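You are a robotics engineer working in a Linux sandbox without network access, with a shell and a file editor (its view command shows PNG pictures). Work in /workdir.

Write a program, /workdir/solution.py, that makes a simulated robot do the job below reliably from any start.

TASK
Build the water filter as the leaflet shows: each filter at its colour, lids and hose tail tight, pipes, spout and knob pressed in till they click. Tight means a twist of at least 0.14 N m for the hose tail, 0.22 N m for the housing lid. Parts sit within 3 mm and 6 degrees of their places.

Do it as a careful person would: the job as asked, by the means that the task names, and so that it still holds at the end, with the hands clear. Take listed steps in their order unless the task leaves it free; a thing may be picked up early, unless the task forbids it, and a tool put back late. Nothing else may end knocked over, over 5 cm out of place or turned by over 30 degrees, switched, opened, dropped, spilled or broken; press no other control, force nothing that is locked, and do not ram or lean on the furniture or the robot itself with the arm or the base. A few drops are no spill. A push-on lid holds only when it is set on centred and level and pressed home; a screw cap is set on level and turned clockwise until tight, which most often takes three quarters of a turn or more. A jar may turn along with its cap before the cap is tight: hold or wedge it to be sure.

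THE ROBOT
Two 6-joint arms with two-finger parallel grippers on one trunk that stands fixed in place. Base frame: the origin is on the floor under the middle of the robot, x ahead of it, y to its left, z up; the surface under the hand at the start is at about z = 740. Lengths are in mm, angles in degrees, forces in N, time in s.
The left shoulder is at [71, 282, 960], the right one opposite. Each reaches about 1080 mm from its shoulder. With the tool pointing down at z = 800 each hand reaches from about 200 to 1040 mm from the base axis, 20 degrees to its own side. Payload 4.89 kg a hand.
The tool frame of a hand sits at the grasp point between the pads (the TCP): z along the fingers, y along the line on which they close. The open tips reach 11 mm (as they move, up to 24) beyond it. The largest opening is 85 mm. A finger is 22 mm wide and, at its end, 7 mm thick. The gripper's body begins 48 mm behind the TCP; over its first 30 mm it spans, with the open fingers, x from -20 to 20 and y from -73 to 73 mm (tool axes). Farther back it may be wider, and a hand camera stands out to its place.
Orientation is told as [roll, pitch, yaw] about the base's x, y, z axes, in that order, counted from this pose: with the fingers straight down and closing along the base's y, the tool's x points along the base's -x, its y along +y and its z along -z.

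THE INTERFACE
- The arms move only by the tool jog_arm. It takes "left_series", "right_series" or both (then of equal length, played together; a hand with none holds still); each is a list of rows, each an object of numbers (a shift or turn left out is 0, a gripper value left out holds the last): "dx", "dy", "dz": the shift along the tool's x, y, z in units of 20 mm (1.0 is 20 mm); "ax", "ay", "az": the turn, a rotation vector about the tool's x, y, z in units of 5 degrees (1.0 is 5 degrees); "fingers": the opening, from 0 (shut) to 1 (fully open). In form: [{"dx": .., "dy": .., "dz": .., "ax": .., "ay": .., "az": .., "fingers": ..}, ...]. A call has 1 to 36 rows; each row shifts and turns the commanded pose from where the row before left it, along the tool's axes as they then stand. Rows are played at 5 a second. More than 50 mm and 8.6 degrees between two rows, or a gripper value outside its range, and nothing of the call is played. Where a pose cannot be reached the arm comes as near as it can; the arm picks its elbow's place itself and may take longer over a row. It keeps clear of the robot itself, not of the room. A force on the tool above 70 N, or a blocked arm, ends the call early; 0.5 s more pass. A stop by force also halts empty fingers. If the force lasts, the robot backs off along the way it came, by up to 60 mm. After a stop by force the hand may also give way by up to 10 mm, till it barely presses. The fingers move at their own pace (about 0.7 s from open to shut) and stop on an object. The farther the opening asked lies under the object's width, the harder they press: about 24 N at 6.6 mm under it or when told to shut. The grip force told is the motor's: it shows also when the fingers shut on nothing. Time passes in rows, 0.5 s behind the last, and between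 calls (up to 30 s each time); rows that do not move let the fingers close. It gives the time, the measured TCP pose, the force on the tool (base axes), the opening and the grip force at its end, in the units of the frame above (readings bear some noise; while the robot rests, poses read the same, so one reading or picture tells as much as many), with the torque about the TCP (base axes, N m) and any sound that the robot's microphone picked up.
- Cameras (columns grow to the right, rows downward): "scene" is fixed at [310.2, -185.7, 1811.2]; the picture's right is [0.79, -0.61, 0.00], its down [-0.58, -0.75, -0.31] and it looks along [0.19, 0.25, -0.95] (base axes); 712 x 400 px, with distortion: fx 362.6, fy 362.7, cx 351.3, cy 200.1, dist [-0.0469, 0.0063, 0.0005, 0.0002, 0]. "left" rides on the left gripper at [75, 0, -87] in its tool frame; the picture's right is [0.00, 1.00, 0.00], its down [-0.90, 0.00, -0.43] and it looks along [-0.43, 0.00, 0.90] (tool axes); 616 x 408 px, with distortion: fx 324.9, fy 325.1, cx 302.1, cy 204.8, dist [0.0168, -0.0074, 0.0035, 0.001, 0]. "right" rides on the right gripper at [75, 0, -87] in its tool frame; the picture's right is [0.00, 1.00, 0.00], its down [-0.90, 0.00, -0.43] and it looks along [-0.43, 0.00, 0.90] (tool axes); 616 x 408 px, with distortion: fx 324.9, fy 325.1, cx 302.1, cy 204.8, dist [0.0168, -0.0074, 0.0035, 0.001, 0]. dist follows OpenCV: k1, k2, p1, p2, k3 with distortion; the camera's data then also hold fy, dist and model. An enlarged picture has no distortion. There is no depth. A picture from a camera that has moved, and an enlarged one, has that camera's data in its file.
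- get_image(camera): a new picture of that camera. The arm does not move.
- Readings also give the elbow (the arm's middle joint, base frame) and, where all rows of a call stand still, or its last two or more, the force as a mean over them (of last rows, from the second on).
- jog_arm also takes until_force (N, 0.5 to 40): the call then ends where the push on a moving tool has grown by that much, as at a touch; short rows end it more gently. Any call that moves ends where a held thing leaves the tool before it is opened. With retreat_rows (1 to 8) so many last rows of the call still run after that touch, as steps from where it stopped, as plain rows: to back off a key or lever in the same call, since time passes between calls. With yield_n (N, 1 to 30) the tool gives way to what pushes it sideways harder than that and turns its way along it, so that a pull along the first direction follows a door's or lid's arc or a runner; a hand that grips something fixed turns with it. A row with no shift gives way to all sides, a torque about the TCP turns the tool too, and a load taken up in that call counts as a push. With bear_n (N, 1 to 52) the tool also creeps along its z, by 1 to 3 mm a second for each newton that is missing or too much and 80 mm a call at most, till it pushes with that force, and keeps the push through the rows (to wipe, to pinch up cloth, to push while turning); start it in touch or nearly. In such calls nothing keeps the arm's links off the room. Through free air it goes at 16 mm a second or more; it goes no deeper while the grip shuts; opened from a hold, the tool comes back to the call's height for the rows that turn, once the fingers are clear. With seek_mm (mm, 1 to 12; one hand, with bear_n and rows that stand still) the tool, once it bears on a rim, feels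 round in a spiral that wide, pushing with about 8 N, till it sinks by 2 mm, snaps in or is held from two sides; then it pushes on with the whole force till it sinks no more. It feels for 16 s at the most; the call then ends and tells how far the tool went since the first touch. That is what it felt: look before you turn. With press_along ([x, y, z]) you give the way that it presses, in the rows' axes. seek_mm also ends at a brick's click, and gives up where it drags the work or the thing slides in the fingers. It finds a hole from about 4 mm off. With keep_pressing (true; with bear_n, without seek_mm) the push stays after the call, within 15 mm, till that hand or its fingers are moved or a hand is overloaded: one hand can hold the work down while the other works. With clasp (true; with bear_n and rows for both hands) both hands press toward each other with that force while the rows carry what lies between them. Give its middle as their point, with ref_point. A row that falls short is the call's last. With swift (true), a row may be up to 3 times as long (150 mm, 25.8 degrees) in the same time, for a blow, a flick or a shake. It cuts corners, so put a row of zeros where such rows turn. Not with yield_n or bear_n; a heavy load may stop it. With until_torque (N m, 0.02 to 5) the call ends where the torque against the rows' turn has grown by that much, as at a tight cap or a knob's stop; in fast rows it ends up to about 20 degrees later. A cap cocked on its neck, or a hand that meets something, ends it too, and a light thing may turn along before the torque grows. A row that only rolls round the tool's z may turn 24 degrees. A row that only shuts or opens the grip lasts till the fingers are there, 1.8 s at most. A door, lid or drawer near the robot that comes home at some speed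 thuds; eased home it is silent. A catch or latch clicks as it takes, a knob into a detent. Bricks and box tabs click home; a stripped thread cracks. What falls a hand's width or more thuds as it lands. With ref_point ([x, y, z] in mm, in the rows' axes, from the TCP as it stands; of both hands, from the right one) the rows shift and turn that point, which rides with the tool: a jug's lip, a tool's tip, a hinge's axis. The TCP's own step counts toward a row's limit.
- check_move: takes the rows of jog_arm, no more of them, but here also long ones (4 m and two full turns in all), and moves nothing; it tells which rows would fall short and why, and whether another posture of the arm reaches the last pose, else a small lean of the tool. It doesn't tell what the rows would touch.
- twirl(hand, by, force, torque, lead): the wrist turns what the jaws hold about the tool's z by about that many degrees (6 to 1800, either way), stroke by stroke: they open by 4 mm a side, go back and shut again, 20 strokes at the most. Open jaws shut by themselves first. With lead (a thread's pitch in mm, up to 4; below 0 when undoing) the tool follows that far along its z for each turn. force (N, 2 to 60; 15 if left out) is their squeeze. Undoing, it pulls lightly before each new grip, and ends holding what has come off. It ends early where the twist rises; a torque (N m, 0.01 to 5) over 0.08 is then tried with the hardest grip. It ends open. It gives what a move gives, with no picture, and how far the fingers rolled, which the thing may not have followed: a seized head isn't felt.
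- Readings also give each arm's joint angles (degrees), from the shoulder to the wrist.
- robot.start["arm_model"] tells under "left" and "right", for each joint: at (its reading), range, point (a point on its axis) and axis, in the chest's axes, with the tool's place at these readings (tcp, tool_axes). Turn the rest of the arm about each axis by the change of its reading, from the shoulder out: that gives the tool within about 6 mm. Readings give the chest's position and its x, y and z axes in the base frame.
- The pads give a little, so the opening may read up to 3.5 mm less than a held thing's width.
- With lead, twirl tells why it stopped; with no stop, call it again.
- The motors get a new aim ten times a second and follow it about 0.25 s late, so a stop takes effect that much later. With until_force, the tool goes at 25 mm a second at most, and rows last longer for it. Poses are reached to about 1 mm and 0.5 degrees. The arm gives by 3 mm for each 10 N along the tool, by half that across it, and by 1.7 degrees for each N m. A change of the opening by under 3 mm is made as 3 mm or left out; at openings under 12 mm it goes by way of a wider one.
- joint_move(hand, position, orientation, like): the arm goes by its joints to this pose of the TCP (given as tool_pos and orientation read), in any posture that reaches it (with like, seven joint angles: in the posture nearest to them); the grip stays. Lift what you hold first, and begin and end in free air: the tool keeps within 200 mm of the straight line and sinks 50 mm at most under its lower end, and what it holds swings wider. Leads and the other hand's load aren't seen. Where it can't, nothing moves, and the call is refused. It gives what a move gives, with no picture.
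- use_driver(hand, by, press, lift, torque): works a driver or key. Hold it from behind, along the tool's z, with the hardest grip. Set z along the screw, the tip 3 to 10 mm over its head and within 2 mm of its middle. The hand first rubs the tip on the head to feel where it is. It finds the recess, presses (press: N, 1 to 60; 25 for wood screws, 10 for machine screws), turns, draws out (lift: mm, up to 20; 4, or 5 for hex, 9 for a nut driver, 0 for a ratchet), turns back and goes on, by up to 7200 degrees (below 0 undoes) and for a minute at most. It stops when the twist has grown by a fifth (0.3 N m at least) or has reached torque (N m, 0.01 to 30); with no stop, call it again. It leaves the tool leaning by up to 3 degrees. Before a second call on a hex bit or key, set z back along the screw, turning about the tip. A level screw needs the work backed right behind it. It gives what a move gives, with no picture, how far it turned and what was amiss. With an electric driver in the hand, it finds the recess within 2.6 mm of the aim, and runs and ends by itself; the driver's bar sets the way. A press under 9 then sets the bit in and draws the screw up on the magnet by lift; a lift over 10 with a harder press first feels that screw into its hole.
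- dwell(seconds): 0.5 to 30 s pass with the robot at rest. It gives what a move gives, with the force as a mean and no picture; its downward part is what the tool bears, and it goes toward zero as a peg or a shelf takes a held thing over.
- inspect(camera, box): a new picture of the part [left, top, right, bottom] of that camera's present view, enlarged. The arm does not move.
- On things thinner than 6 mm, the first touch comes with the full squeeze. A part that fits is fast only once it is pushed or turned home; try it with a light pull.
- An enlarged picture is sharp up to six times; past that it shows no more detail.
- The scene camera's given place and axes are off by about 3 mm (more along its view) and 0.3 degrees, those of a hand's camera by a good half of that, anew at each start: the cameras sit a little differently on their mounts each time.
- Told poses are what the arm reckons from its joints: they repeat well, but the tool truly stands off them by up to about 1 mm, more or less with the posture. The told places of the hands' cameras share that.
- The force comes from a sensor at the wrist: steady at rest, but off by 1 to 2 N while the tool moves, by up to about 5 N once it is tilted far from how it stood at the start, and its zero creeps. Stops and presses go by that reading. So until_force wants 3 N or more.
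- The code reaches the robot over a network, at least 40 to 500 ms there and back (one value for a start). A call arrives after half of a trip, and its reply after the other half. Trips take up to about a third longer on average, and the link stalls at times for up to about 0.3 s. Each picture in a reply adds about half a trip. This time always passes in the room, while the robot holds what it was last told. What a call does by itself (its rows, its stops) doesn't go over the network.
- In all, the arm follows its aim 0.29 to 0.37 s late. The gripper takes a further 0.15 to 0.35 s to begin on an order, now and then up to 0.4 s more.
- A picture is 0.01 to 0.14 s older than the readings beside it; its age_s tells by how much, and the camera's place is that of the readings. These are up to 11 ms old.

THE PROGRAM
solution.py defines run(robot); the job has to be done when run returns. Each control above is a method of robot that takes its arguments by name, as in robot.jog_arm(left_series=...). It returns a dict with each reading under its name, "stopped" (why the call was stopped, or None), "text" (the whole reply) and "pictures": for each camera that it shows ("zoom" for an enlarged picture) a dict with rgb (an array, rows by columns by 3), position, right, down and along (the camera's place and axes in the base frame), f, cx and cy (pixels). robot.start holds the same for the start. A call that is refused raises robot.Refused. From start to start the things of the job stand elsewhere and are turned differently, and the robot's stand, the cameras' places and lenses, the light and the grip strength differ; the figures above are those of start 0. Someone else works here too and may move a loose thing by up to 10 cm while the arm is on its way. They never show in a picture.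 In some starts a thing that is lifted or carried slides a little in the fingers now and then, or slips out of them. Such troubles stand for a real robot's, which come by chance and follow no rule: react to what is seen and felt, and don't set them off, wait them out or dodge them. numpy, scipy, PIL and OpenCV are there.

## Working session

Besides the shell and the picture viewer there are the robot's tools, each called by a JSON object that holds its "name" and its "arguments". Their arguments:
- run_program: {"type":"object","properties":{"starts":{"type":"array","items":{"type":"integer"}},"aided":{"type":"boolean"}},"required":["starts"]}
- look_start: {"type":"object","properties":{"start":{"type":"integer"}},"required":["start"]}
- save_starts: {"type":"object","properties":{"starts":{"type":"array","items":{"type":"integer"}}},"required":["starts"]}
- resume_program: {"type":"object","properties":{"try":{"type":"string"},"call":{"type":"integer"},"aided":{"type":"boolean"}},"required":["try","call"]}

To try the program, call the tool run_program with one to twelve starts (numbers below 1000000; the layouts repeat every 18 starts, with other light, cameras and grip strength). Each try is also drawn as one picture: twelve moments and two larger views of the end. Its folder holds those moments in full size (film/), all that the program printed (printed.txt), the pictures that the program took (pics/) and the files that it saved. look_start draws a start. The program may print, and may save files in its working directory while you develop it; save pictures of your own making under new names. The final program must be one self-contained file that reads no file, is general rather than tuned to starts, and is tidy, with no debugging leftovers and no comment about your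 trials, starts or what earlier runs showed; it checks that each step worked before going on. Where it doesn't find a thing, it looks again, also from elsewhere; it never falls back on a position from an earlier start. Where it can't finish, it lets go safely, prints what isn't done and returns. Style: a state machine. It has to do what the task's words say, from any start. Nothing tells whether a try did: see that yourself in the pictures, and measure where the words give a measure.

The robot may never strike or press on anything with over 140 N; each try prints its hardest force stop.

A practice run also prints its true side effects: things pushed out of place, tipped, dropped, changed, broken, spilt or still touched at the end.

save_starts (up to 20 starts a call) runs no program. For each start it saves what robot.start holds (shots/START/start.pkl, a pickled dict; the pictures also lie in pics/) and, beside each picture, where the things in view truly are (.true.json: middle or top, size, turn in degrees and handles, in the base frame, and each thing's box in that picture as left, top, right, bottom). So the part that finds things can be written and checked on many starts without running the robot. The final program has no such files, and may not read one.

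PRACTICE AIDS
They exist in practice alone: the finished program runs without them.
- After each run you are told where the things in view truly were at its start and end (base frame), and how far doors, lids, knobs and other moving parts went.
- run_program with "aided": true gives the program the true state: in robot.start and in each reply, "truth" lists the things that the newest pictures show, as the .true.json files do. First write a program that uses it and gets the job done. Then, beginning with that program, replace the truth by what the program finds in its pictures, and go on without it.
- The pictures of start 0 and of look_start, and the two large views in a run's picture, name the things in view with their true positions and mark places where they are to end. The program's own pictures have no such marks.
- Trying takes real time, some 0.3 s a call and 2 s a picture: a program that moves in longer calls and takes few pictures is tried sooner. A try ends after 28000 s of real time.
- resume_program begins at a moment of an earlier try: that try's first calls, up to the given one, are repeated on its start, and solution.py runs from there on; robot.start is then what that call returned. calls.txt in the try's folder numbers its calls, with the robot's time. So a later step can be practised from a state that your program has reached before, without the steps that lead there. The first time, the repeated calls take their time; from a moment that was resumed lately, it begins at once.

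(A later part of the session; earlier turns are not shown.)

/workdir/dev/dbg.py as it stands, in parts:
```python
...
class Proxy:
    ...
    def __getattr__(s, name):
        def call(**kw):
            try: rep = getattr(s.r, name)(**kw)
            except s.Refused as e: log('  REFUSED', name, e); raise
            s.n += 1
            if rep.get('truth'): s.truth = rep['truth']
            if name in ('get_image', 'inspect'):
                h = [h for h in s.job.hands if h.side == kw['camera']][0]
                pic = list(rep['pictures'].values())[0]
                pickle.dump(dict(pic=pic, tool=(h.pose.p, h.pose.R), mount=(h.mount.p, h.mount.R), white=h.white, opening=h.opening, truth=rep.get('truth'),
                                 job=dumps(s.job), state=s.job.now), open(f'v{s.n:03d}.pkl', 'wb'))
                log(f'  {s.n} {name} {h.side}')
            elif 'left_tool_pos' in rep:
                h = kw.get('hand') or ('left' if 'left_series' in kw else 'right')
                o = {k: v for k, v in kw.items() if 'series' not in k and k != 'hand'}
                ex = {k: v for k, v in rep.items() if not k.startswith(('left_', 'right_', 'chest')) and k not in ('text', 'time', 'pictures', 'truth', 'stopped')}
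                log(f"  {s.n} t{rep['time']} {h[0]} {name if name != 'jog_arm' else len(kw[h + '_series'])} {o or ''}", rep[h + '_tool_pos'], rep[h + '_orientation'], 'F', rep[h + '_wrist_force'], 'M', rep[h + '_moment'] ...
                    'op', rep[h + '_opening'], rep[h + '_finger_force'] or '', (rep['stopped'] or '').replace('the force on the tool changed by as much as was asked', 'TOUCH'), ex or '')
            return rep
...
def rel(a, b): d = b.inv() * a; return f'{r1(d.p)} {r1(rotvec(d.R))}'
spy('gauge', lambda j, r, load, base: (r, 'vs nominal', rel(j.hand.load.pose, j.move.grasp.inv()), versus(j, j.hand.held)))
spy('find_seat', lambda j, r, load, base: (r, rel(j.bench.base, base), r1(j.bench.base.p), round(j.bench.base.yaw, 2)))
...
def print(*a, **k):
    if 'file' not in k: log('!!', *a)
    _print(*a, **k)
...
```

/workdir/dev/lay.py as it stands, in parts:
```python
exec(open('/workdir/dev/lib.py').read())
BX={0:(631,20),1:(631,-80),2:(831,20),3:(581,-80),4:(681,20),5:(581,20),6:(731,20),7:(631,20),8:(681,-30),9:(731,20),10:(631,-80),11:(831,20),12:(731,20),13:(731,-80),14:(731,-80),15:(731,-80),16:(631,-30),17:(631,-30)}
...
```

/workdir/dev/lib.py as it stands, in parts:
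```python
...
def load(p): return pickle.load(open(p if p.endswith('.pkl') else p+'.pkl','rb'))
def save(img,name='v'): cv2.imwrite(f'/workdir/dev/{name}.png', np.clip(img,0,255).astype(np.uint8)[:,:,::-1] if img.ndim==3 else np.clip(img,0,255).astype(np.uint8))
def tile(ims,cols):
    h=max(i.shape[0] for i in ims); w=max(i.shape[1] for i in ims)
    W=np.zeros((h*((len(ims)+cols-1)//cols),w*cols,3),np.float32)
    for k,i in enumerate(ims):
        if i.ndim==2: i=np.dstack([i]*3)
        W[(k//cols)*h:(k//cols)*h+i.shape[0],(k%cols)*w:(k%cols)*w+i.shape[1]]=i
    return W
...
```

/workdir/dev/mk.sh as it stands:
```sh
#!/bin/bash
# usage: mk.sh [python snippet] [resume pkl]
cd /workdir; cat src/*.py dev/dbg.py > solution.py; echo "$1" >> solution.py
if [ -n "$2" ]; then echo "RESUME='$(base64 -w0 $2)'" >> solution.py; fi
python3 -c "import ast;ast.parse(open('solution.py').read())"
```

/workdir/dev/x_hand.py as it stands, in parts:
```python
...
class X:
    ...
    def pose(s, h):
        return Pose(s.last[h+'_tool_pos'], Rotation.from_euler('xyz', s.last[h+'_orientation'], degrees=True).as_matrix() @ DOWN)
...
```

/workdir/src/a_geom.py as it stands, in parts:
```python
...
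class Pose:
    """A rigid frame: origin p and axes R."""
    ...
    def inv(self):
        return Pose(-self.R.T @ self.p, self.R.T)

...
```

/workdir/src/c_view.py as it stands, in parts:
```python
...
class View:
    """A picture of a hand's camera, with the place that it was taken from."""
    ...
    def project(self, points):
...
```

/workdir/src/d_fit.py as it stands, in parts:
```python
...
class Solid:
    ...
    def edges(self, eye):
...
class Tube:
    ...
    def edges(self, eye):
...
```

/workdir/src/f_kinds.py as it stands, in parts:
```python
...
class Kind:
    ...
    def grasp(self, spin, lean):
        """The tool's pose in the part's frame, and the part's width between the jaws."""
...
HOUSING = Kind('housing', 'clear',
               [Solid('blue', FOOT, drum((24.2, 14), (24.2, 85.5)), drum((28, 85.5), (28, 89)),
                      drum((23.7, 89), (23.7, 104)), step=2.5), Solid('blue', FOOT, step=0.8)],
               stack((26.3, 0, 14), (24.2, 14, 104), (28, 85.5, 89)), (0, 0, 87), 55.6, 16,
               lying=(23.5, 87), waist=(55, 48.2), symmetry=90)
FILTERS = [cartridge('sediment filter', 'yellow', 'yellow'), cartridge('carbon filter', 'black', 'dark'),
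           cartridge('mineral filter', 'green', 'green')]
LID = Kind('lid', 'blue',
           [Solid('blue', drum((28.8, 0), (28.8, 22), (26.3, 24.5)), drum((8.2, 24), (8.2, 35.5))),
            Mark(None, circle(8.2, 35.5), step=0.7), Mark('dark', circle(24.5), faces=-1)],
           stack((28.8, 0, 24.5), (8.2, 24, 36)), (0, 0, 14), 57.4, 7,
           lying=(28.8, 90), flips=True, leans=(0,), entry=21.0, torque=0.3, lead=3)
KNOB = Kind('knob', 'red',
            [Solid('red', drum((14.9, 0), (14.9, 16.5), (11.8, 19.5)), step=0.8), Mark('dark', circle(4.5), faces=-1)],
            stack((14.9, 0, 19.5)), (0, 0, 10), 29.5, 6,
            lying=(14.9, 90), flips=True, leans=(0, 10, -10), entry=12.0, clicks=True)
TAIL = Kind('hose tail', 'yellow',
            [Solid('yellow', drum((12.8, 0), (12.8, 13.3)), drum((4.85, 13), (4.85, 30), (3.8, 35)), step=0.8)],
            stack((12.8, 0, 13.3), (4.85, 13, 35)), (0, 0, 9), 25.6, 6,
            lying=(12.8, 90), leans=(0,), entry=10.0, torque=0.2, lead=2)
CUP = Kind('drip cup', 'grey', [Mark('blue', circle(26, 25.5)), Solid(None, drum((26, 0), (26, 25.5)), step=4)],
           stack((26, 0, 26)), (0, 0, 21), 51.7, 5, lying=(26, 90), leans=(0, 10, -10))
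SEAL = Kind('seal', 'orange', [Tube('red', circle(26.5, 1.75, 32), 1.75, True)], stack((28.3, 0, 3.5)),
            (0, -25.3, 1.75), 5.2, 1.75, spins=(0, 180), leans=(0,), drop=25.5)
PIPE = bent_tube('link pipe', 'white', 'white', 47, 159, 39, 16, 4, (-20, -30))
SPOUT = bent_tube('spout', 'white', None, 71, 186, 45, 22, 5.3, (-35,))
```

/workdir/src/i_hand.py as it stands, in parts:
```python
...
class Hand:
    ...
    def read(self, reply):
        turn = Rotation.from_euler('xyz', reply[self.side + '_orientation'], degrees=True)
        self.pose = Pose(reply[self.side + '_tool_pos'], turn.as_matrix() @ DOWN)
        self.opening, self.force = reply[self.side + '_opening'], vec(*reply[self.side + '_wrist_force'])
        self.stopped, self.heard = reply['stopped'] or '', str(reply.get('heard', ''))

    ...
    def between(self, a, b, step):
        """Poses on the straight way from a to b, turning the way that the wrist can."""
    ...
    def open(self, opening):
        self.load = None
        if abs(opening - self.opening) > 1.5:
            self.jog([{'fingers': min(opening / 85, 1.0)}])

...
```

{"name": "run_program", "arguments": {"starts": [201,216,218], "aided": true}}

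```text
start 201: the program crashed; ended at 6 s after 5 calls; force stops 0; side effects: none; picture: runs/013_start201/film.png
truly, at the start (base frame, mm): drip cup middle [458.0, -173.0, 763.0], turned -179.0 degrees; filter housing middle [671.0, 247.0, 802.0], turned -62.0 degrees; sediment filter middle [553.0, 143.0, 798.0], turned 25.0 degrees; housing seal middle [431.0, 85.0, 761.0], turned -90.0 degrees; filter housing middle [571.0, 401.0, 766.0], turned 160.0 degrees; carbon filter middle [482.0, 151.0, 798.0], turned 12.0 degrees; housing seal middle [416.0, -268.0, 761.0], turned -90.0 degrees; filter housing middle [360.0, 309.0, 802.0], turned -153.0 degrees; mineral filter middle [689.0, 158.0, 798.0], turned 47.0 degrees; housing seal middle [416.0, -352.0, 761.0], turned -90.0 degrees; hose tail middle [446.0, 5.0, 767.0], turned -90.0 degrees; flow knob middle [448.0, -63.0, 760.0], turned 22.0 degrees; housing lid middle [511.0, -330.0, 768.0], turned -90.0 degrees; link pipe middle [611.0, -321.0, 835.0], turned -90.0 degrees; housing lid middle [511.0, -430.0, 768.0], turned -90.0 degrees; link pipe middle [611.0, -367.0, 835.0], turned -90.0 degrees
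truly, at the end (base frame, mm): drip cup middle [458.0, -173.0, 763.0], turned -179.0 degrees; filter housing middle [671.0, 247.0, 802.0], turned -62.0 degrees; sediment filter middle [553.0, 143.0, 798.0], turned 25.0 degrees; housing seal middle [431.0, 85.0, 761.0], turned -90.0 degrees; filter housing middle [571.0, 401.0, 766.0], turned 160.0 degrees; carbon filter middle [482.0, 151.0, 798.0], turned 12.0 degrees; housing seal middle [416.0, -268.0, 761.0], turned -90.0 degrees; filter housing middle [360.0, 309.0, 802.0], turned -153.0 degrees; mineral filter middle [689.0, 158.0, 798.0], turned 47.0 degrees; housing seal middle [416.0, -352.0, 761.0], turned -90.0 degrees; hose tail middle [446.0, 5.0, 767.0], turned -90.0 degrees; flow knob middle [448.0, -63.0, 760.0], turned 22.0 degrees; housing lid middle [511.0, -330.0, 768.0], turned -90.0 degrees; link pipe middle [611.0, -321.0, 835.0], turned -90.0 degrees; housing lid middle [511.0, -430.0, 768.0], turned -90.0 degrees; link pipe middle [611.0, -367.0, 835.0], turned -90.0 degrees
Traceback (most recent call last):
  File "solution.py", line 1573, in run
    proxy = Proxy(robot); JOB = proxy.job = Job(proxy); JOB.run()
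                                                        ~~~~~~~^^
  File "solution.py", line 1269, in run
    state = self.advance(state)
  File "solution.py", line 1552, in advance
    nxt = _advance(self, state)
  File "solution.py", line 1273, in advance
    return state()
  File "solution.py", line 1323, in survey
    hand.travel(bench.room(hand), goal)
    ~~~~~~~~~~~^^^^^^^^^^^^^^^^^^^^^^^^
  File "solution.py", line 1024, in travel
    poses = self.between(self.pose, way[0], step) + [way[0]] * (way[0].p[2] > self.pose.p[2] + 5)
                                                    ~~~~~~~~~^~~~~~~~~~~~~~~~~~~~~~~~~~~~~~~~~~~~
TypeError: can't multiply sequence by non-int of type 'numpy.bool'

start 216: the program crashed; ended at 8 s after 5 calls; force stops 0; side effects: none; picture: runs/013_start216/film.png
truly, at the start (base frame, mm): drip cup middle [464.0, -80.0, 763.0], turned 149.0 degrees; filter housing middle [662.0, 352.0, 802.0], turned -139.0 degrees; sediment filter middle [598.0, 255.0, 798.0], turned 144.0 degrees; housing seal middle [481.0, 185.0, 761.0], turned -90.0 degrees; filter housing middle [409.0, 281.0, 802.0], turned -50.0 degrees; carbon filter middle [528.0, 268.0, 798.0], turned -90.0 degrees; housing seal middle [466.0, -168.0, 761.0], turned -90.0 degrees; filter housing middle [451.0, 375.0, 802.0], turned -142.0 degrees; mineral filter middle [717.0, 272.0, 798.0], turned 130.0 degrees; housing seal middle [466.0, -252.0, 761.0], turned -90.0 degrees; hose tail middle [524.0, 77.0, 763.0], turned -111.0 degrees; flow knob middle [519.0, 9.0, 760.0], turned -19.0 degrees; housing lid middle [561.0, -230.0, 768.0], turned -90.0 degrees; link pipe middle [661.0, -221.0, 835.0], turned -90.0 degrees; housing lid middle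 [561.0, -330.0, 768.0], turned -90.0 degrees; link pipe middle [661.0, -267.0, 835.0], turned -90.0 degrees
truly, at the end (base frame, mm): drip cup middle [464.0, -80.0, 763.0], turned 149.0 degrees; filter housing middle [662.0, 352.0, 802.0], turned -139.0 degrees; sediment filter middle [598.0, 255.0, 798.0], turned 144.0 degrees; housing seal middle [481.0, 185.0, 761.0], turned -90.0 degrees; filter housing middle [409.0, 281.0, 802.0], turned -50.0 degrees; carbon filter middle [528.0, 268.0, 798.0], turned -90.0 degrees; housing seal middle [466.0, -168.0, 761.0], turned -90.0 degrees; filter housing middle [451.0, 375.0, 802.0], turned -142.0 degrees; mineral filter middle [717.0, 272.0, 798.0], turned 130.0 degrees; housing seal middle [466.0, -252.0, 761.0], turned -90.0 degrees; hose tail middle [524.0, 77.0, 763.0], turned -111.0 degrees; flow knob middle [519.0, 9.0, 760.0], turned -19.0 degrees; housing lid middle [561.0, -230.0, 768.0], turned -90.0 degrees; link pipe middle [661.0, -221.0, 835.0], turned -90.0 degrees; housing lid middle [561.0, -330.0, 768.0], turned -90.0 degrees; link pipe middle [661.0, -267.0, 835.0], turned -90.0 degrees
Traceback (most recent call last):
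  File "solution.py", line 1573, in run
    proxy = Proxy(robot); JOB = proxy.job = Job(proxy); JOB.run()
                                                        ~~~~~~~^^
  File "solution.py", line 1269, in run
    state = self.advance(state)
  File "solution.py", line 1552, in advance
    nxt = _advance(self, state)
  File "solution.py", line 1273, in advance
    return state()
  File "solution.py", line 1323, in survey
    hand.travel(bench.room(hand), goal)
    ~~~~~~~~~~~^^^^^^^^^^^^^^^^^^^^^^^^
  File "solution.py", line 1024, in travel
    poses = self.between(self.pose, way[0], step) + [way[0]] * (way[0].p[2] > self.pose.p[2] + 5)
                                                    ~~~~~~~~~^~~~~~~~~~~~~~~~~~~~~~~~~~~~~~~~~~~~
TypeError: can't multiply sequence by non-int of type 'numpy.bool'

start 218: the program crashed; ended at 8 s after 5 calls; force stops 0; side effects: none; picture: runs/013_start218/film.png
truly, at the start (base frame, mm): drip cup middle [664.0, 100.0, 763.0], turned -64.0 degrees; filter housing middle [920.0, 373.0, 802.0], turned 26.0 degrees; sediment filter middle [789.0, 272.0, 798.0], turned -90.0 degrees; housing seal middle [681.0, 185.0, 761.0], turned -90.0 degrees; filter housing middle [736.0, 387.0, 802.0], turned 173.0 degrees; carbon filter middle [711.0, 253.0, 798.0], turned 26.0 degrees; housing seal middle [666.0, -168.0, 761.0], turned -90.0 degrees; filter housing middle [647.0, 344.0, 802.0], turned -151.0 degrees; mineral filter middle [860.0, 228.0, 798.0], turned 116.0 degrees; housing seal middle [666.0, -252.0, 761.0], turned -90.0 degrees; hose tail middle [737.0, 171.0, 763.0], turned 148.0 degrees; flow knob middle [669.0, -28.0, 760.0], turned -4.0 degrees; housing lid middle [770.0, -232.0, 768.0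], turned -63.0 degrees; link pipe middle [861.0, -221.0, 835.0], turned -90.0 degrees; housing lid middle [761.0, -330.0, 768.0], turned -90.0 degrees; link pipe middle [861.0, -267.0, 835.0], turned -90.0 degrees
truly, at the end (base frame, mm): drip cup middle [664.0, 100.0, 763.0], turned -64.0 degrees; filter housing middle [920.0, 373.0, 802.0], turned 26.0 degrees; sediment filter middle [789.0, 272.0, 798.0], turned -90.0 degrees; housing seal middle [681.0, 185.0, 761.0], turned -90.0 degrees; filter housing middle [736.0, 387.0, 802.0], turned 173.0 degrees; carbon filter middle [711.0, 253.0, 798.0], turned 26.0 degrees; housing seal middle [666.0, -168.0, 761.0], turned -90.0 degrees; filter housing middle [647.0, 344.0, 802.0], turned -151.0 degrees; mineral filter middle [860.0, 228.0, 798.0], turned 116.0 degrees; housing seal middle [666.0, -252.0, 761.0], turned -90.0 degrees; hose tail middle [737.0, 171.0, 763.0], turned 148.0 degrees; flow knob middle [669.0, -28.0, 760.0], turned -4.0 degrees; housing lid middle [770.0, -232.0, 768.0], turned -63.0 degrees; link pipe middle [861.0, -221.0, 835.0], turned -90.0 degrees; housing lid middle [761.0, -330.0, 768.0], turned -90.0 degrees; link pipe middle [861.0, -267.0, 835.0], turned -90.0 degrees
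Traceback (most recent call last):
  File "solution.py", line 1573, in run
    proxy = Proxy(robot); JOB = proxy.job = Job(proxy); JOB.run()
                                                        ~~~~~~~^^
  File "solution.py", line 1269, in run
    state = self.advance(state)
  File "solution.py", line 1552, in advance
    nxt = _advance(self, state)
  File "solution.py", line 1273, in advance
    return state()
  File "solution.py", line 1323, in survey
    hand.travel(bench.room(hand), goal)
    ~~~~~~~~~~~^^^^^^^^^^^^^^^^^^^^^^^^
  File "solution.py", line 1024, in travel
    poses = self.between(self.pose, way[0], step) + [way[0]] * (way[0].p[2] > self.pose.p[2] + 5)
                                                    ~~~~~~~~~^~~~~~~~~~~~~~~~~~~~~~~~~~~~~~~~~~~~
TypeError: can't multiply sequence by non-int of type 'numpy.bool'
```

```bash
cd /workdir; python3 - <<'E'
s=open('src/i_hand.py').read()
s=s.replace("        poses = self.between(self.pose, way[0], step) + [way[0]] * (way[0].p[2] > self.pose.p[2] + 5)\n","        poses = self.between(self.pose, way[0], step) + [way[0]] if way[0].p[2] > self.pose.p[2] + 1 else [self.pose]\n")
open('src/i_hand.py','w').write(s)
E
dev/mk.sh "ONLY=[0,1,2]"
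```

```text
(no output)
```

{"name": "run_program", "arguments": {"starts": [216], "aided": true}}

```text
start 216: the program ran to its end; ended at 242 s after 85 calls; force stops 0; side effects: none; picture: runs/014_start216/film.png
truly, at the start (base frame, mm): drip cup middle [464.0, -80.0, 763.0], turned 149.0 degrees; filter housing middle [662.0, 352.0, 802.0], turned -139.0 degrees; sediment filter middle [598.0, 255.0, 798.0], turned 144.0 degrees; housing seal middle [481.0, 185.0, 761.0], turned -90.0 degrees; filter housing middle [409.0, 281.0, 802.0], turned -50.0 degrees; carbon filter middle [528.0, 268.0, 798.0], turned -90.0 degrees; housing seal middle [466.0, -168.0, 761.0], turned -90.0 degrees; filter housing middle [451.0, 375.0, 802.0], turned -142.0 degrees; mineral filter middle [717.0, 272.0, 798.0], turned 130.0 degrees; housing seal middle [466.0, -252.0, 761.0], turned -90.0 degrees; hose tail middle [524.0, 77.0, 763.0], turned -111.0 degrees; flow knob middle [519.0, 9.0, 760.0], turned -19.0 degrees; housing lid middle [561.0, -230.0, 768.0], turned -90.0 degrees; link pipe middle [661.0, -221.0, 835.0], turned -90.0 degrees; housing lid middle [561.0, -330.0, 768.0], turned -90.0 degrees; link pipe middle [661.0, -267.0, 835.0], turned -90.0 degrees
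truly, at the end (base frame, mm): drip cup middle [608.0, -130.0, 773.0], turned 135.0 degrees; filter housing middle [662.0, 352.0, 802.0], turned -139.0 degrees; sediment filter middle [598.0, 255.0, 798.0], turned 144.0 degrees; housing seal middle [481.0, 185.0, 761.0], turned -90.0 degrees; filter housing middle [409.0, 281.0, 802.0], turned -50.0 degrees; carbon filter middle [528.0, 268.0, 798.0], turned -90.0 degrees; housing seal middle [466.0, -168.0, 761.0], turned -90.0 degrees; filter housing middle [451.0, 375.0, 802.0], turned -142.0 degrees; mineral filter middle [717.0, 272.0, 798.0], turned 130.0 degrees; housing seal middle [466.0, -252.0, 761.0], turned -90.0 degrees; hose tail middle [672.0, 162.0, 792.0], turned 49.0 degrees; flow knob middle [598.0, 162.0, 786.0], turned -4.0 degrees; housing lid middle [561.0, -230.0, 768.0], turned -90.0 degrees; housing lid middle [561.0, -330.0, 768.0], turned -90.0 degrees; housing lid middle [422.0, -353.0, 768.0], turned 162.0 degrees; link pipe middle [661.0, -313.0, 835.0], turned -90.0 degrees
```

```bash
cd /workdir; cut -c1-230 runs/014_start216/log.txt
```

```text
[0] FIND_BASE 
  1 t1.6 l 1  [681.1, 333.2, 1080.4] [0.0, 0.0, 0.0] F [0.0, -0.2, 0.0] M [0.03, 0.0, 0.0] op 85.1 0.1  {"left joints allow a turn about the tool's z of": [170.0, -180.0]}
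  2 t2.9 r 2  [614.3, -347.2, 1080.1] [0.0, 0.0, 0.0] F [0.1, -0.1, -0.4] M [0.0, 0.03, -0.02] op 85.1 0.1  {"right joints allow a turn about the tool's z of": [180.0, -160.0]}
  3 t5.2 r 7  [330.5, -399.6, 1100.2] [0.1, -0.3, 0.1] F [0.3, -0.2, -0.1] M [0.04, 0.08, -0.02] op 85.1 0.1  {"right joints allow a turn about the tool's z of": [200.0, -150.0]}
  4 t8.0 l 9  [504.4, -0.4, 1143.3] [0.1, -0.1, 0.0] F [0.0, 0.4, 0.3] M [-0.08, -0.01, -0.01] op 85.1   {"left joints allow a turn about the tool's z of": [200.0, -140.0]}
  5 get_image left
[5] SURVEY 
  6 t10.9 l 6  [631.7, 81.5, 1089.3] [0.0, 0.0, 0.0] F [0.0, -0.1, 0.1] M [0.01, 0.0, 0.01] op 85.1 0.1  {"left joints allow a turn about the tool's z of": [190.0, -150.0]}
  7 get_image left
  8 t13.5 l 7  [464.8, 171.3, 1089.7] [0.0, -0.1, 0.0] F [-0.2, 0.2, 0.2] M [-0.02, -0.03, -0.01] op 85.1   {"left joints allow a turn about the tool's z of": [190.0, -160.0]}
  9 get_image left
  10 t16.6 l 9  [651.3, 421.6, 1089.8] [-0.1, 0.0, 0.0] F [-0.4, 0.0, 0.2] M [0.0, -0.06, 0.01] op 85.1   {"left joints allow a turn about the tool's z of": [160.0, -180.0]}
  11 get_image left
  12 t19.2 l 7  [466.3, 450.3, 1089.4] [0.0, -0.1, 0.1] F [0.2, 0.0, -0.1] M [-0.01, 0.02, 0.01] op 85.1   {"left joints allow a turn about the tool's z of": [150.0, -190.0]}
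  13 get_image left
  14 t21.7 l 6  [330.2, 450.3, 1100.7] [0.0, -0.1, 0.0] F [-0.2, -0.1, -0.1] M [0.02, -0.02, -0.01] op 85.1   {"left joints allow a turn about the tool's z of": [140.0, -210.0]}
  15 t24.6 r 10  [466.0, -108.9, 1087.8] [-0.2, 0.5, 0.0] F [-0.3, -0.4, -0.1] M [0.06, -0.05, 0.0] op 85.1 0.2  {"right joints allow a turn about the tool's z of": [150.0, -190.0]}
  16 get_image right
  17 t27.2 r 7  [590.6, -279.8, 1090.1] [0.2, 0.0, 0.1] F [0.1, -0.1, 0.1] M [0.01, 0.02, -0.01] op 85.1   {"right joints allow a turn about the tool's z of": [170.0, -170.0]}
  18 get_image right
  19 t29.6 r 6  [465.4, -348.2, 1090.5] [0.1, -0.1, 0.0] F [0.6, 0.2, 0.1] M [-0.02, 0.11, 0.0] op 85.1 0.1  {"right joints allow a turn about the tool's z of": [180.0, -160.0]}
  20 get_image right
    base [630.7, 20.2, 773.3] -0.06 [('link', 29, -241, 0), ('spou', 18, -379, 1), ('knob', -113, -11, 0), ('hose', -107, 57, 90), ('drip', -168, -100, 0)]
[20] PLAN 
[20] APPROACH drip cup right spin 30 lean 0 cost 0.0 drop 0.0 seat from [462.6, -79.7, 762.5] to [606.5, -129.8, 759.3]
  21 t36.2 r 1  [465.6, -348.2, 1090.4] [0.1, -0.1, 0.1] F [0.3, -0.1, 0.3] M [0.03, 0.07, -0.01] op 66.3 0.1  {"right joints allow a turn about the tool's z of": [180.0, -160.0]}
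  22 t39.5 r 12  [463.5, -80.1, 855.6] [0.0, 0.2, 29.4] F [0.1, -0.6, 0.4] M [0.08, -0.01, 0.01] op 66.3   {"right joints allow a turn about the tool's z of": [180.0, -170.0]}
  23 get_image right
    sight 1.38 [0.7, -0.1, -0.4] [0.0, 0.0, 0.0] err [-0.6, 0.2, -0.9] tilt 0.0/0
[23] GRASP 
  24 t40.9 r 1  [463.7, -80.2, 840.5] [-0.1, -0.4, 30.1] F [-0.1, -0.6, 0.1] M [0.08, 0.0, 0.03] op 66.3 0.1  {"right joints allow a turn about the tool's z of": [180.0, -170.0]}
  25 t44.0 r 11 {'until_force': 6} [463.4, -79.2, 785.2] [0.0, 0.2, 30.1] F [0.2, -0.2, 0.3] M [0.02, 0.01, 0.01] op 66.3   {"right joints allow a turn about the tool's z of": [180.0, -170.0]}
  26 t46.1 r 1  [463.5, -79.1, 785.6] [0.0, 0.1, 30.1] F [0.2, -0.3, 0.4] M [0.03, 0.02, 0.01] op 51.5 39.6  {"right joints allow a turn about the tool's z of": [180.0, -170.0]}
  27 t47.5 r 3  [463.5, -79.0, 815.1] [0.0, 0.1, 30.1] F [-0.1, -0.2, -0.8] M [0.05, 0.0, -0.02] op 51.5 39.1  {"right joints allow a turn about the tool's z of": [180.0, -170.0]}
[27] CARRY gap 19.3 off [-143.1, 50.7]
  28 get_image right
    gauge 0.9805397119636489 vs nominal [0.3, 0.2, 0.3] [0.4, -0.7, -0.0] err [-0.4, 0.1, -1.4] tilt 0.7/0
  29 t51.8 r 15  [606.0, -129.9, 818.6] [0.0, 1.0, 15.0] F [-0.3, -0.4, -0.8] M [0.06, -0.02, 0.0] op 51.5 39.5  {"right joints allow a turn about the tool's z of": [170.0, -170.0]}
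[29] AIM gap 23.1 off [-0.8, -0.2]
  30 get_image right
    gauge 0.5585999899926493 vs nominal [0.6, 0.4, -1.3] [0.0, -0.2, -0.0] err [0.3, 0.3, -2.5] tilt 0.8/1
    find_seat 0.961916443950459 [0.1, 0.1, 0.1] [0.0, 0.0, 0.0] [630.7, 20.3, 773.4] -0.03
  31 t53.3 r 1  [606.5, -129.3, 820.3] [0.1, 0.1, 15.0] F [-0.2, -0.4, -0.4] M [0.03, -0.02, 0.0] op 51.5 40.0  {"right joints allow a turn about the tool's z of": [170.0, -170.0]}
[31] LOWER gap 23.1 off [0.5, 0.7]
  32 t55.7 r 11 {'until_force': 5} [606.4, -130.3, 806.1] [0.1, 0.0, 15.0] F [2.0, 1.0, -0.5] M [0.04, -0.02, 0.0] op 51.5 39.4 stopped in row 9 (right hand): TOUCH; the commanded pose now lies on the row's line, as far along as t
  33 t58.9 r 3 {'bear_n': 8, 'seek_mm': 4} [607.5, -129.7, 795.5] [-0.1, 0.3, 15.0] F [-0.1, -0.1, 0.8] M [0.0, 0.0, 0.0] op 51.5 39.6 stopped in row 3 (right hand): it sank and bears again, or is held from two sides; the commande
[33] RELEASE gap -1.7 off [1.4, 0.2]
  34 t60.4 r 1  [607.5, -129.7, 795.5] [-0.1, 0.3, 15.0] F [0.1, 0.1, -0.1] M [-0.01, 0.02, 0.01] op 66.3   {"right joints allow a turn about the tool's z of": [170.0, -170.0]}
  35 t62.2 r 5  [607.6, -129.6, 865.2] [-0.1, 0.2, 15.0] F [-0.2, -0.2, -0.7] M [0.02, -0.01, -0.01] op 66.3   {"right joints allow a turn about the tool's z of": [170.0, -170.0]}
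[35] CHECK 
  36 get_image right
    check 0.41 [-0.7, 0.2, -0.7] 1.5 err [-1.8, 0.3, -1.5] tilt 1.5/0 | goal err [-1.3, 0.3, -0.9] tilt 0.0/0
[36] PLAN 
[36] APPROACH knob right spin 30 lean 0 cost 0.0 drop 0.0 seat from [517.9, 9.5, 759.9] to [598.8, 162.3, 774.4]
  37 t64.5 r 1  [607.6, -129.6, 865.1] [-0.1, 0.3, 15.0] F [0.0, -0.3, -0.3] M [0.04, 0.02, -0.01] op 43.2 0.1  {"right joints allow a turn about the tool's z of": [170.0, -170.0]}
  38 t67.2 r 9  [518.2, 9.4, 848.9] [0.1, 0.2, 29.9] F [-0.1, -0.3, 0.0] M [0.04, -0.02, 0.0] op 43.2   {"right joints allow a turn about the tool's z of": [170.0, -170.0]}
  39 get_image right
    sight 1.38 [0.2, -0.3, -0.2] [-0.0, -0.0, -0.0] err [-0.9, 0.2, -0.3] tilt 0.0/0
[39] GRASP 
  40 t68.6 r 1  [517.8, 9.3, 831.7] [0.0, -0.3, 29.9] F [-0.3, -0.4, 0.1] M [0.05, -0.04, 0.0] op 43.2   {"right joints allow a turn about the tool's z of": [170.0, -170.0]}
  41 t71.7 r 11 {'until_force': 6} [518.4, 9.8, 778.1] [0.1, 0.2, 29.9] F [-0.4, -0.2, 0.2] M [0.03, -0.05, -0.01] op 43.2 0.1  {"right joints allow a turn about the tool's z of": [170.0, -170.0]}
  42 t73.4 r 1  [518.4, 9.9, 778.2] [0.1, 0.2, 29.9] F [-0.1, -0.5, 0.1] M [0.07, 0.01, -0.01] op 29.7 39.6  {"right joints allow a turn about the tool's z of": [170.0, -170.0]}
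  43 t74.8 r 3  [517.9, 9.7, 808.0] [0.1, 0.2, 29.9] F [-0.3, -0.8, -0.4] M [0.1, -0.03, -0.01] op 29.7 39.7  {"right joints allow a turn about the tool's z of": [170.0, -170.0]}
[43] CARRY gap 6.0 off [-81.0, -152.6]
  44 get_image right
    gauge 0.8584070796460177 vs nominal [1.2, 0.7, -2.8] [0.4, -0.7, 0.0] err [0.9, 1.3, -2.7] tilt 0.6/0
  45 t79.1 r 15  [597.6, 161.8, 826.1] [-0.3, 0.6, 44.8] F [-0.2, 0.1, -0.1] M [-0.03, -0.01, 0.01] op 29.7 40.3  {"right joints allow a turn about the tool's z of": [180.0, -160.0]}
[45] AIM gap 21.2 off [-0.3, 0.2]
  46 get_image right
    gauge 0.8230088495575221 vs nominal [1.4, 0.7, -2.6] [0.9, -1.5, -0.0] err [0.5, 1.4, -2.4] tilt 1.2/1
    find_seat 1.0 [-0.5, 0.1, 0.2] [0.0, 0.0, 0.0] [630.2, 20.4, 773.5] -0.03
  47 t80.6 r 1  [597.7, 161.8, 825.3] [0.0, 1.6, 45.4] F [0.0, -0.8, -0.1] M [0.09, 0.0, 0.0] op 29.7 39.8  {"right joints allow a turn about the tool's z of": [180.0, -160.0]}
[47] LOWER gap 20.5 off [-0.1, -0.2]
  48 t83.2 r 10 {'until_force': 5} [598.7, 162.8, 810.5] [0.1, 1.7, 44.8] F [0.3, 0.7, -0.5] M [0.0, 0.02, -0.01] op 29.7 40.4 stopped in row 9 (right hand): TOUCH; the commanded pose now lies on the row's line, as far along as th
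[48] PRESS gap 5.7 off [0.9, 0.8]
  49 t86.1 r 10 {'until_force': 20} [598.4, 162.5, 803.5] [0.1, 1.1, 44.8] F [1.7, 2.9, 12.8] M [0.18, -0.06, 0.0] op 29.7 39.7  {"right joints allow a turn about the tool's z of": [180.0, -160.0]}
[49] RELEASE gap -1.3 off [0.8, 0.7]
  50 t87.1 r 1  [598.5, 162.5, 803.7] [0.1, 1.3, 44.9] F [1.0, 2.9, 6.2] M [0.17, -0.03, -0.01] op 29.7 39.9  {"right joints allow a turn about the tool's z of": [180.0, -160.0]}
  51 t89.0 r 1  [598.4, 162.5, 803.8] [0.1, 1.2, 44.9] F [-0.3, -0.3, 0.1] M [0.03, -0.04, 0.0] op 43.6 0.1  {"right joints allow a turn about the tool's z of": [180.0, -160.0]}
  52 t90.9 r 5  [599.1, 162.3, 870.5] [-0.2, 1.9, 44.8] F [-0.5, -0.3, -0.5] M [0.05, -0.06, -0.03] op 43.6   {"right joints allow a turn about the tool's z of": [180.0, -160.0]}
[52] CHECK 
  53 get_image right
    check 0.96 [0.2, -0.1, -0.4] 0.5 err [-0.5, 0.3, -2.1] tilt 0.5/0 | goal err [-0.7, 0.4, -1.7] tilt 0.0/0
[53] PLAN 
[53] APPROACH hose tail right spin 180 lean 45 cost 11.4 drop 0.0 aside from [523.9, 77.1, 762.0] to [493.2, 20.5, 749.5]
  54 t93.8 r 1  [599.0, 162.3, 870.3] [-0.2, 1.9, 45.3] F [-0.5, -0.4, -0.6] M [0.06, -0.06, -0.02] op 39.6 0.1  {"right joints allow a turn about the tool's z of": [180.0, -160.0]}
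  55 t98.3 r 18  [507.2, 24.1, 827.0] [-0.1, -45.1, 72.8] F [0.7, -0.3, 0.3] M [-0.06, 0.13, 0.0] op 39.6 0.1  {"right joints allow a turn about the tool's z of": [210.0, -130.0]}
  56 get_image right
    sight 1.03 [0.3, -1.3, 1.1] [2.5, -0.0, -0.0] err [-0.5, -1.3, -1.3] tilt 90.0/90
[56] GRASP 
  57 t99.8 r 1  [505.5, 34.2, 815.7] [0.5, -44.7, 70.4] F [0.4, -0.6, 0.2] M [0.0, 0.1, 0.0] op 39.6   {"right joints allow a turn about the tool's z of": [210.0, -130.0]}
  58 t102.8 r 11 {'until_force': 6} [519.8, 70.3, 776.9] [-0.4, -45.3, 70.6] F [0.3, 0.0, 0.2] M [-0.08, 0.07, -0.06] op 39.6   {"right joints allow a turn about the tool's z of": [210.0, -140.0]}
  59 t104.5 r 1  [519.7, 70.3, 777.0] [-0.4, -45.4, 70.6] F [0.2, -0.1, 0.3] M [-0.06, 0.02, -0.1] op 25.7 40.3  {"right joints allow a turn about the tool's z of": [210.0, -140.0]}
  60 t106.0 r 3  [520.1, 70.4, 807.1] [-0.4, -45.3, 70.6] F [0.4, 0.0, -1.0] M [0.01, 0.07, -0.04] op 25.7 39.9  {"right joints allow a turn about the tool's z of": [210.0, -140.0]}
[60] CARRY gap 42.6 off [35.1, 72.7]
  61 get_image right
    gauge 0.8671783191355473 vs nominal [1.1, -0.2, -5.1] [-0.0, -3.7, -0.0] err [1.0, 4.5, -1.0] tilt 86.6/90
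  62 t112.0 r 24  [505.9, 27.5, 796.0] [0.1, 41.5, 30.0] F [-0.4, 0.0, 1.2] M [0.13, -0.22, 0.05] op 25.7 40.0  {"right joints allow a turn about the tool's z of": [170.0, -170.0]}
[62] AIM gap 16.3 off [0.1, 0.0]
  63 get_image right
    gauge 0.8770491803278688 vs nominal [1.9, -0.4, -4.8] [-0.1, -6.4, -0.0] err [-0.7, 0.7, -4.5] tilt 2.9/3
  64 t113.5 r 1  [504.7, 26.7, 797.7] [-0.2, 38.4, 29.8] F [-0.2, 0.2, 1.1] M [0.11, -0.16, 0.03] op 25.7 39.9  {"right joints allow a turn about the tool's z of": [170.0, -170.0]}
[64] LOWER gap 17.4 off [-0.5, -0.2]
  65 t116.1 r 9 {'until_force': 5} [506.3, 27.4, 778.0] [-0.2, 38.5, 29.8] F [-0.4, -0.2, 3.4] M [0.1, -0.12, 0.04] op 25.7 39.7  {"right joints allow a turn about the tool's z of": [170.0, -170.0]}
[65] RELEASE gap -2.3 off [1.1, 0.4]
  66 t117.6 r 1  [506.3, 27.4, 778.0] [-0.2, 38.5, 30.3] F [-0.4, -0.3, 2.1] M [0.18, -0.22, 0.02] op 39.6 0.1  {"right joints allow a turn about the tool's z of": [170.0, -170.0]}
  67 t119.5 r 5  [543.6, 49.4, 832.4] [-0.2, 38.5, 30.3] F [-0.9, -0.3, 1.4] M [0.15, -0.24, 0.0] op 39.6 0.1  {"right joints allow a turn about the tool's z of": [170.0, -170.0]}
[67] PLAN 
[67] APPROACH hose tail right spin 180 lean 0 cost 0.0 drop 0.0 seat from [493.2, 20.5, 767.0] to [672.3, 162.4, 774.5]
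  68 t123.2 r 13  [493.7, 21.1, 846.4] [0.1, 0.2, 29.5] F [-0.7, -0.4, 0.3] M [0.05, -0.1, -0.01] op 39.6 0.1  {"right joints allow a turn about the tool's z of": [170.0, -170.0]}
  69 get_image right
    sight 1.23 [-2.5, 0.5, -0.0] [0.0, -0.0, -0.0] err [-0.4, 0.3, 0.0] tilt 0.0/0
[69] GRASP 
  70 t124.7 r 1  [496.3, 21.2, 831.6] [0.1, 0.2, 30.0] F [-0.6, -0.3, 0.2] M [0.03, -0.05, -0.01] op 39.6 0.1  {"right joints allow a turn about the tool's z of": [170.0, -170.0]}
  71 t128.0 r 12 {'until_force': 6} [496.0, 21.0, 776.7] [0.0, -0.2, 30.0] F [-0.4, 0.0, 0.4] M [0.01, -0.05, 0.0] op 39.6 0.1  {"right joints allow a turn about the tool's z of": [170.0, -170.0]}
  72 t129.6 r 1  [496.0, 21.0, 776.6] [0.0, -0.2, 30.0] F [-0.5, -0.3, 0.3] M [0.03, -0.06, 0.0] op 25.7 39.9  {"right joints allow a turn about the tool's z of": [170.0, -170.0]}
  73 t131.1 r 3  [495.8, 21.1, 806.7] [0.0, -0.2, 30.0] F [-0.1, -0.2, -0.9] M [0.03, -0.01, -0.02] op 25.7 40.5  {"right joints allow a turn about the tool's z of": [170.0, -170.0]}
[73] CARRY gap 5.2 off [-176.4, -141.2]
  74 get_image right
    gauge 0.9152542372881356 vs nominal [-0.4, 0.0, -1.3] [0.2, -1.8, -0.0] err [0.6, 0.6, -1.0] tilt 1.6/0
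  75 t135.9 r 17  [670.7, 162.6, 821.5] [0.1, -1.9, 30.0] F [-0.5, -0.5, -0.1] M [0.06, -0.05, 0.02] op 25.7 39.8  {"right joints allow a turn about the tool's z of": [170.0, -180.0]}
[75] AIM gap 18.7 off [-0.5, 0.9]
  76 get_image right
    gauge 0.8907563025210085 vs nominal [-0.7, 0.0, -1.9] [0.2, -2.5, 0.0] err [1.3, 1.6, -1.9] tilt 0.6/2
    find_seat 0.9927536231884058 [-0.2, 0.3, 0.3] [0.0, 0.0, -0.0] [630.0, 20.7, 773.8] -0.08
  77 t137.3 r 1  [669.9, 161.3, 822.3] [0.0, -2.4, 30.0] F [-0.1, -0.4, -0.6] M [0.04, 0.0, 0.0] op 25.7 40.1  {"right joints allow a turn about the tool's z of": [170.0, -180.0]}
[77] LOWER gap 18.6 off [-0.7, -0.4]
  78 t140.0 r 9 {'until_force': 5} [671.3, 162.4, 805.0] [0.1, -2.4, 30.0] F [-0.2, 0.2, 0.6] M [0.03, -0.05, -0.01] op 25.1 39.9 stopped in row 9 (right hand): TOUCH; the commanded pose now lies on the row's line, as far along as
[78] SCREW gap 1.3 off [0.7, 0.7]
  79 t141.4 r 3 {'bear_n': 8} [671.3, 162.5, 805.0] [0.1, -2.4, 30.0] F [-1.9, -1.5, 7.6] M [-0.01, 0.05, -0.03] op 25.1 39.4  {"right joints allow a turn about the tool's z of": [170.0, -180.0]}
  80 t144.7 r 12 {'bear_n': 8, 'until_torque': 0.2} [671.2, 162.5, 804.3] [2.0, 1.3, -89.7] F [-0.2, -0.6, 5.6] M [-0.08, 0.24, 0.04] op 25.7 40.0  {"right joints allow a turn about the tool's z of": [50.0, -300.0]}
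  81 t185.1 r twirl {'by': 480, 'force': 25, 'torque': 0.2, 'lead': 2} [671.2, 162.6, 803.4] [2.9, -1.0, -29.7] F [-0.1, -0.2, 0.0] M [0.0, 0.01, -0.02] op 38.3   {'fingers rolled': 480.0, 'strokes': 4}
  82 t235.2 r twirl {'by': 480, 'force': 25, 'torque': 0.2, 'lead': 2} [671.3, 162.5, 801.5] [0.6, -3.1, 35.8] F [-0.3, 0.0, -0.1] M [0.0, -0.01, -0.01] op 38.3 0.1 the twist at the wrist rose to the torque asked for {'fingers rol
[82] RELEASE 
  83 t237.1 r 5  [668.2, 160.1, 871.5] [0.6, -3.1, 35.8] F [-0.3, 0.1, -0.4] M [-0.03, -0.02, -0.01] op 38.3 0.1  {"right joints allow a turn about the tool's z of": [170.0, -170.0]}
[83] CHECK 
  84 get_image right
    check 0.95 [-0.1, 0.8, -4.5] 0.9 err [0.3, 1.5, -4.2] tilt 0.9/0 | goal err [0.2, 0.7, 0.3] tilt 0.0/0
[84] PLAN 
[84] FINISH 
  85 t242.2 r 19  [330.5, -400.4, 1099.5] [0.1, -0.2, -0.2] F [-0.1, 0.1, -0.1] M [-0.03, 0.01, -0.04] op 38.3 0.2  {"right joints allow a turn about the tool's z of": [200.0, -150.0]}
```

```bash
cd /workdir; python3 - <<'E'
s=open('dev/dbg.py').read()
s=s.replace("if not k.startswith(('left_', 'right_', 'chest'))","if not k.startswith(('left', 'right', 'chest'))")
s=s.replace("(rep['stopped'] or '').replace('the force on the tool changed by as much as was asked', 'TOUCH')","(rep['stopped'] or '').replace('the force on the tool changed by as much as was asked', 'TOUCH').split('; the commanded')[0].replace('stopped in ', '').replace(f' ({h} hand)', '')")
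s=s.replace("lambda j, r, load, base: (r, ","lambda j, r, load, base: (np.round(r, 2), ")
open('dev/dbg.py','w').write(s)
E
cat > dev/dv.py <<'E'
exec(open('/workdir/dev/lib.py').read())
import io,time
KINDS = {k.name: k for k in (*FILTERS, LID, KNOB, TAIL, SEAL, CUP, HOUSING, PIPE, SPOUT)}
TN = {'housing': 'filter housing', 'lid': 'housing lid', 'knob': 'flow knob', 'seal': 'housing seal'}
def loads(b, robot=None):
    class Up(pickle.Unpickler):
        def persistent_load(s, k): return KINDS[k[1]] if k[0] == 'kind' else robot if k[0] == 'robot' else globals()[k[1]]
    return Up(io.BytesIO(b)).load()
def rundir(r): return glob.glob(f'/workdir/runs/{r}*')[0]
def getv(r,n):
    d=load(f'{rundir(r)}/v{n:03d}') if isinstance(n,int) else load(n)
    v=View(d['pic'],Pose(*d['tool']),Pose(*d['mount']),d['opening'],d['white']); v.job=loads(d['job']); v.truth=d['truth']; v.state=d['state']; return v
def allv(r): return [(int(f[-7:-4]),getv(r,f)) for f in sorted(glob.glob(f'{rundir(r)}/v*.pkl'))]
def crop(v,items,size=None,px=400,gain=1.25):
    """items: [(pose, features, colour)]"""
    pts=np.vstack([v.project(p(f.edges(p.inv()(v.camera.p))[0])) for p,fs,c in items[:1] for f in fs])
    c=(pts.min(0)+pts.max(0))/2; half=size/2 if size else np.ptp(pts,axis=0).max()*0.62+6; k=px/2/half
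    M=np.array([[k,0,px/2-k*c[0]],[0,k,px/2-k*c[1]]]); im=cv2.warpAffine(v.rgb,M,(px,px),flags=cv2.INTER_CUBIC)*gain
    for p,fs,col in items:
        if col is None: continue
        for f in fs:
            q=f.edges(p.inv()(v.camera.p))[0]
            if len(q):
                for u in v.project(p(q))@M[:,:2].T+M[:,2]:
                    x,y=int(round(u[0])),int(round(u[1]))
                    if 0<=x<px-1 and 0<=y<px-1: im[y:y+2,x:x+2]=col
    return np.ascontiguousarray(im[::-1,::-1])
def tag(im,t): cv2.putText(im,str(t),(4,16),0,.5,(255,255,0),1); return im
CY,MG=(0,255,255),(255,0,255)
E
cat > dev/t6.py <<'E'
exec(open('/workdir/dev/dv.py').read())
ims=[]
for n in (30,36,44,53,56,61,74,84):
    v=getv('014',n); j=v.job; m=j.move; k=m.part.kind
    p=v.tool*m.grasp.inv() if j.hand.load else m.goal if v.state=='check' else m.part.pose
    ims.append(tag(crop(v,[(p,k.outline,CY)],px=380),f'{n} {v.state}'))
    print(n,[ (t['name'],t['centre'],t['size'],t.get('foot_top_z')) for t in v.truth if t['name']==TN.get(k.name,k.name)])
save(tile(ims,4))
E
python3 dev/t6.py
```

```text
30 [('drip cup', [606.0, -130.0, 796.0], [52.0, 52.0, 26.0], [783.0, 810.0])]
36 [('drip cup', [608.0, -130.0, 773.0], [52.0, 52.0, 26.0], [760.0, 786.0])]
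44 [('flow knob', [518.0, 9.0, 790.0], [30.0, 30.0, 20.0], [780.0, 800.0])]
53 [('flow knob', [599.0, 162.0, 786.0], [30.0, 30.0, 20.0], [776.0, 796.0])]
56 [('hose tail', [522.0, 78.0, 763.0], [26.0, 26.0, 35.0], [747.0, 778.0])]
61 [('hose tail', [523.0, 77.0, 793.0], [26.0, 26.0, 35.0], [778.0, 808.0])]
74 [('hose tail', [496.0, 21.0, 797.0], [26.0, 26.0, 35.0], [780.0, 815.0])]
84 [('hose tail', [672.0, 162.0, 792.0], [26.0, 26.0, 35.0], [774.0, 809.0])]
```

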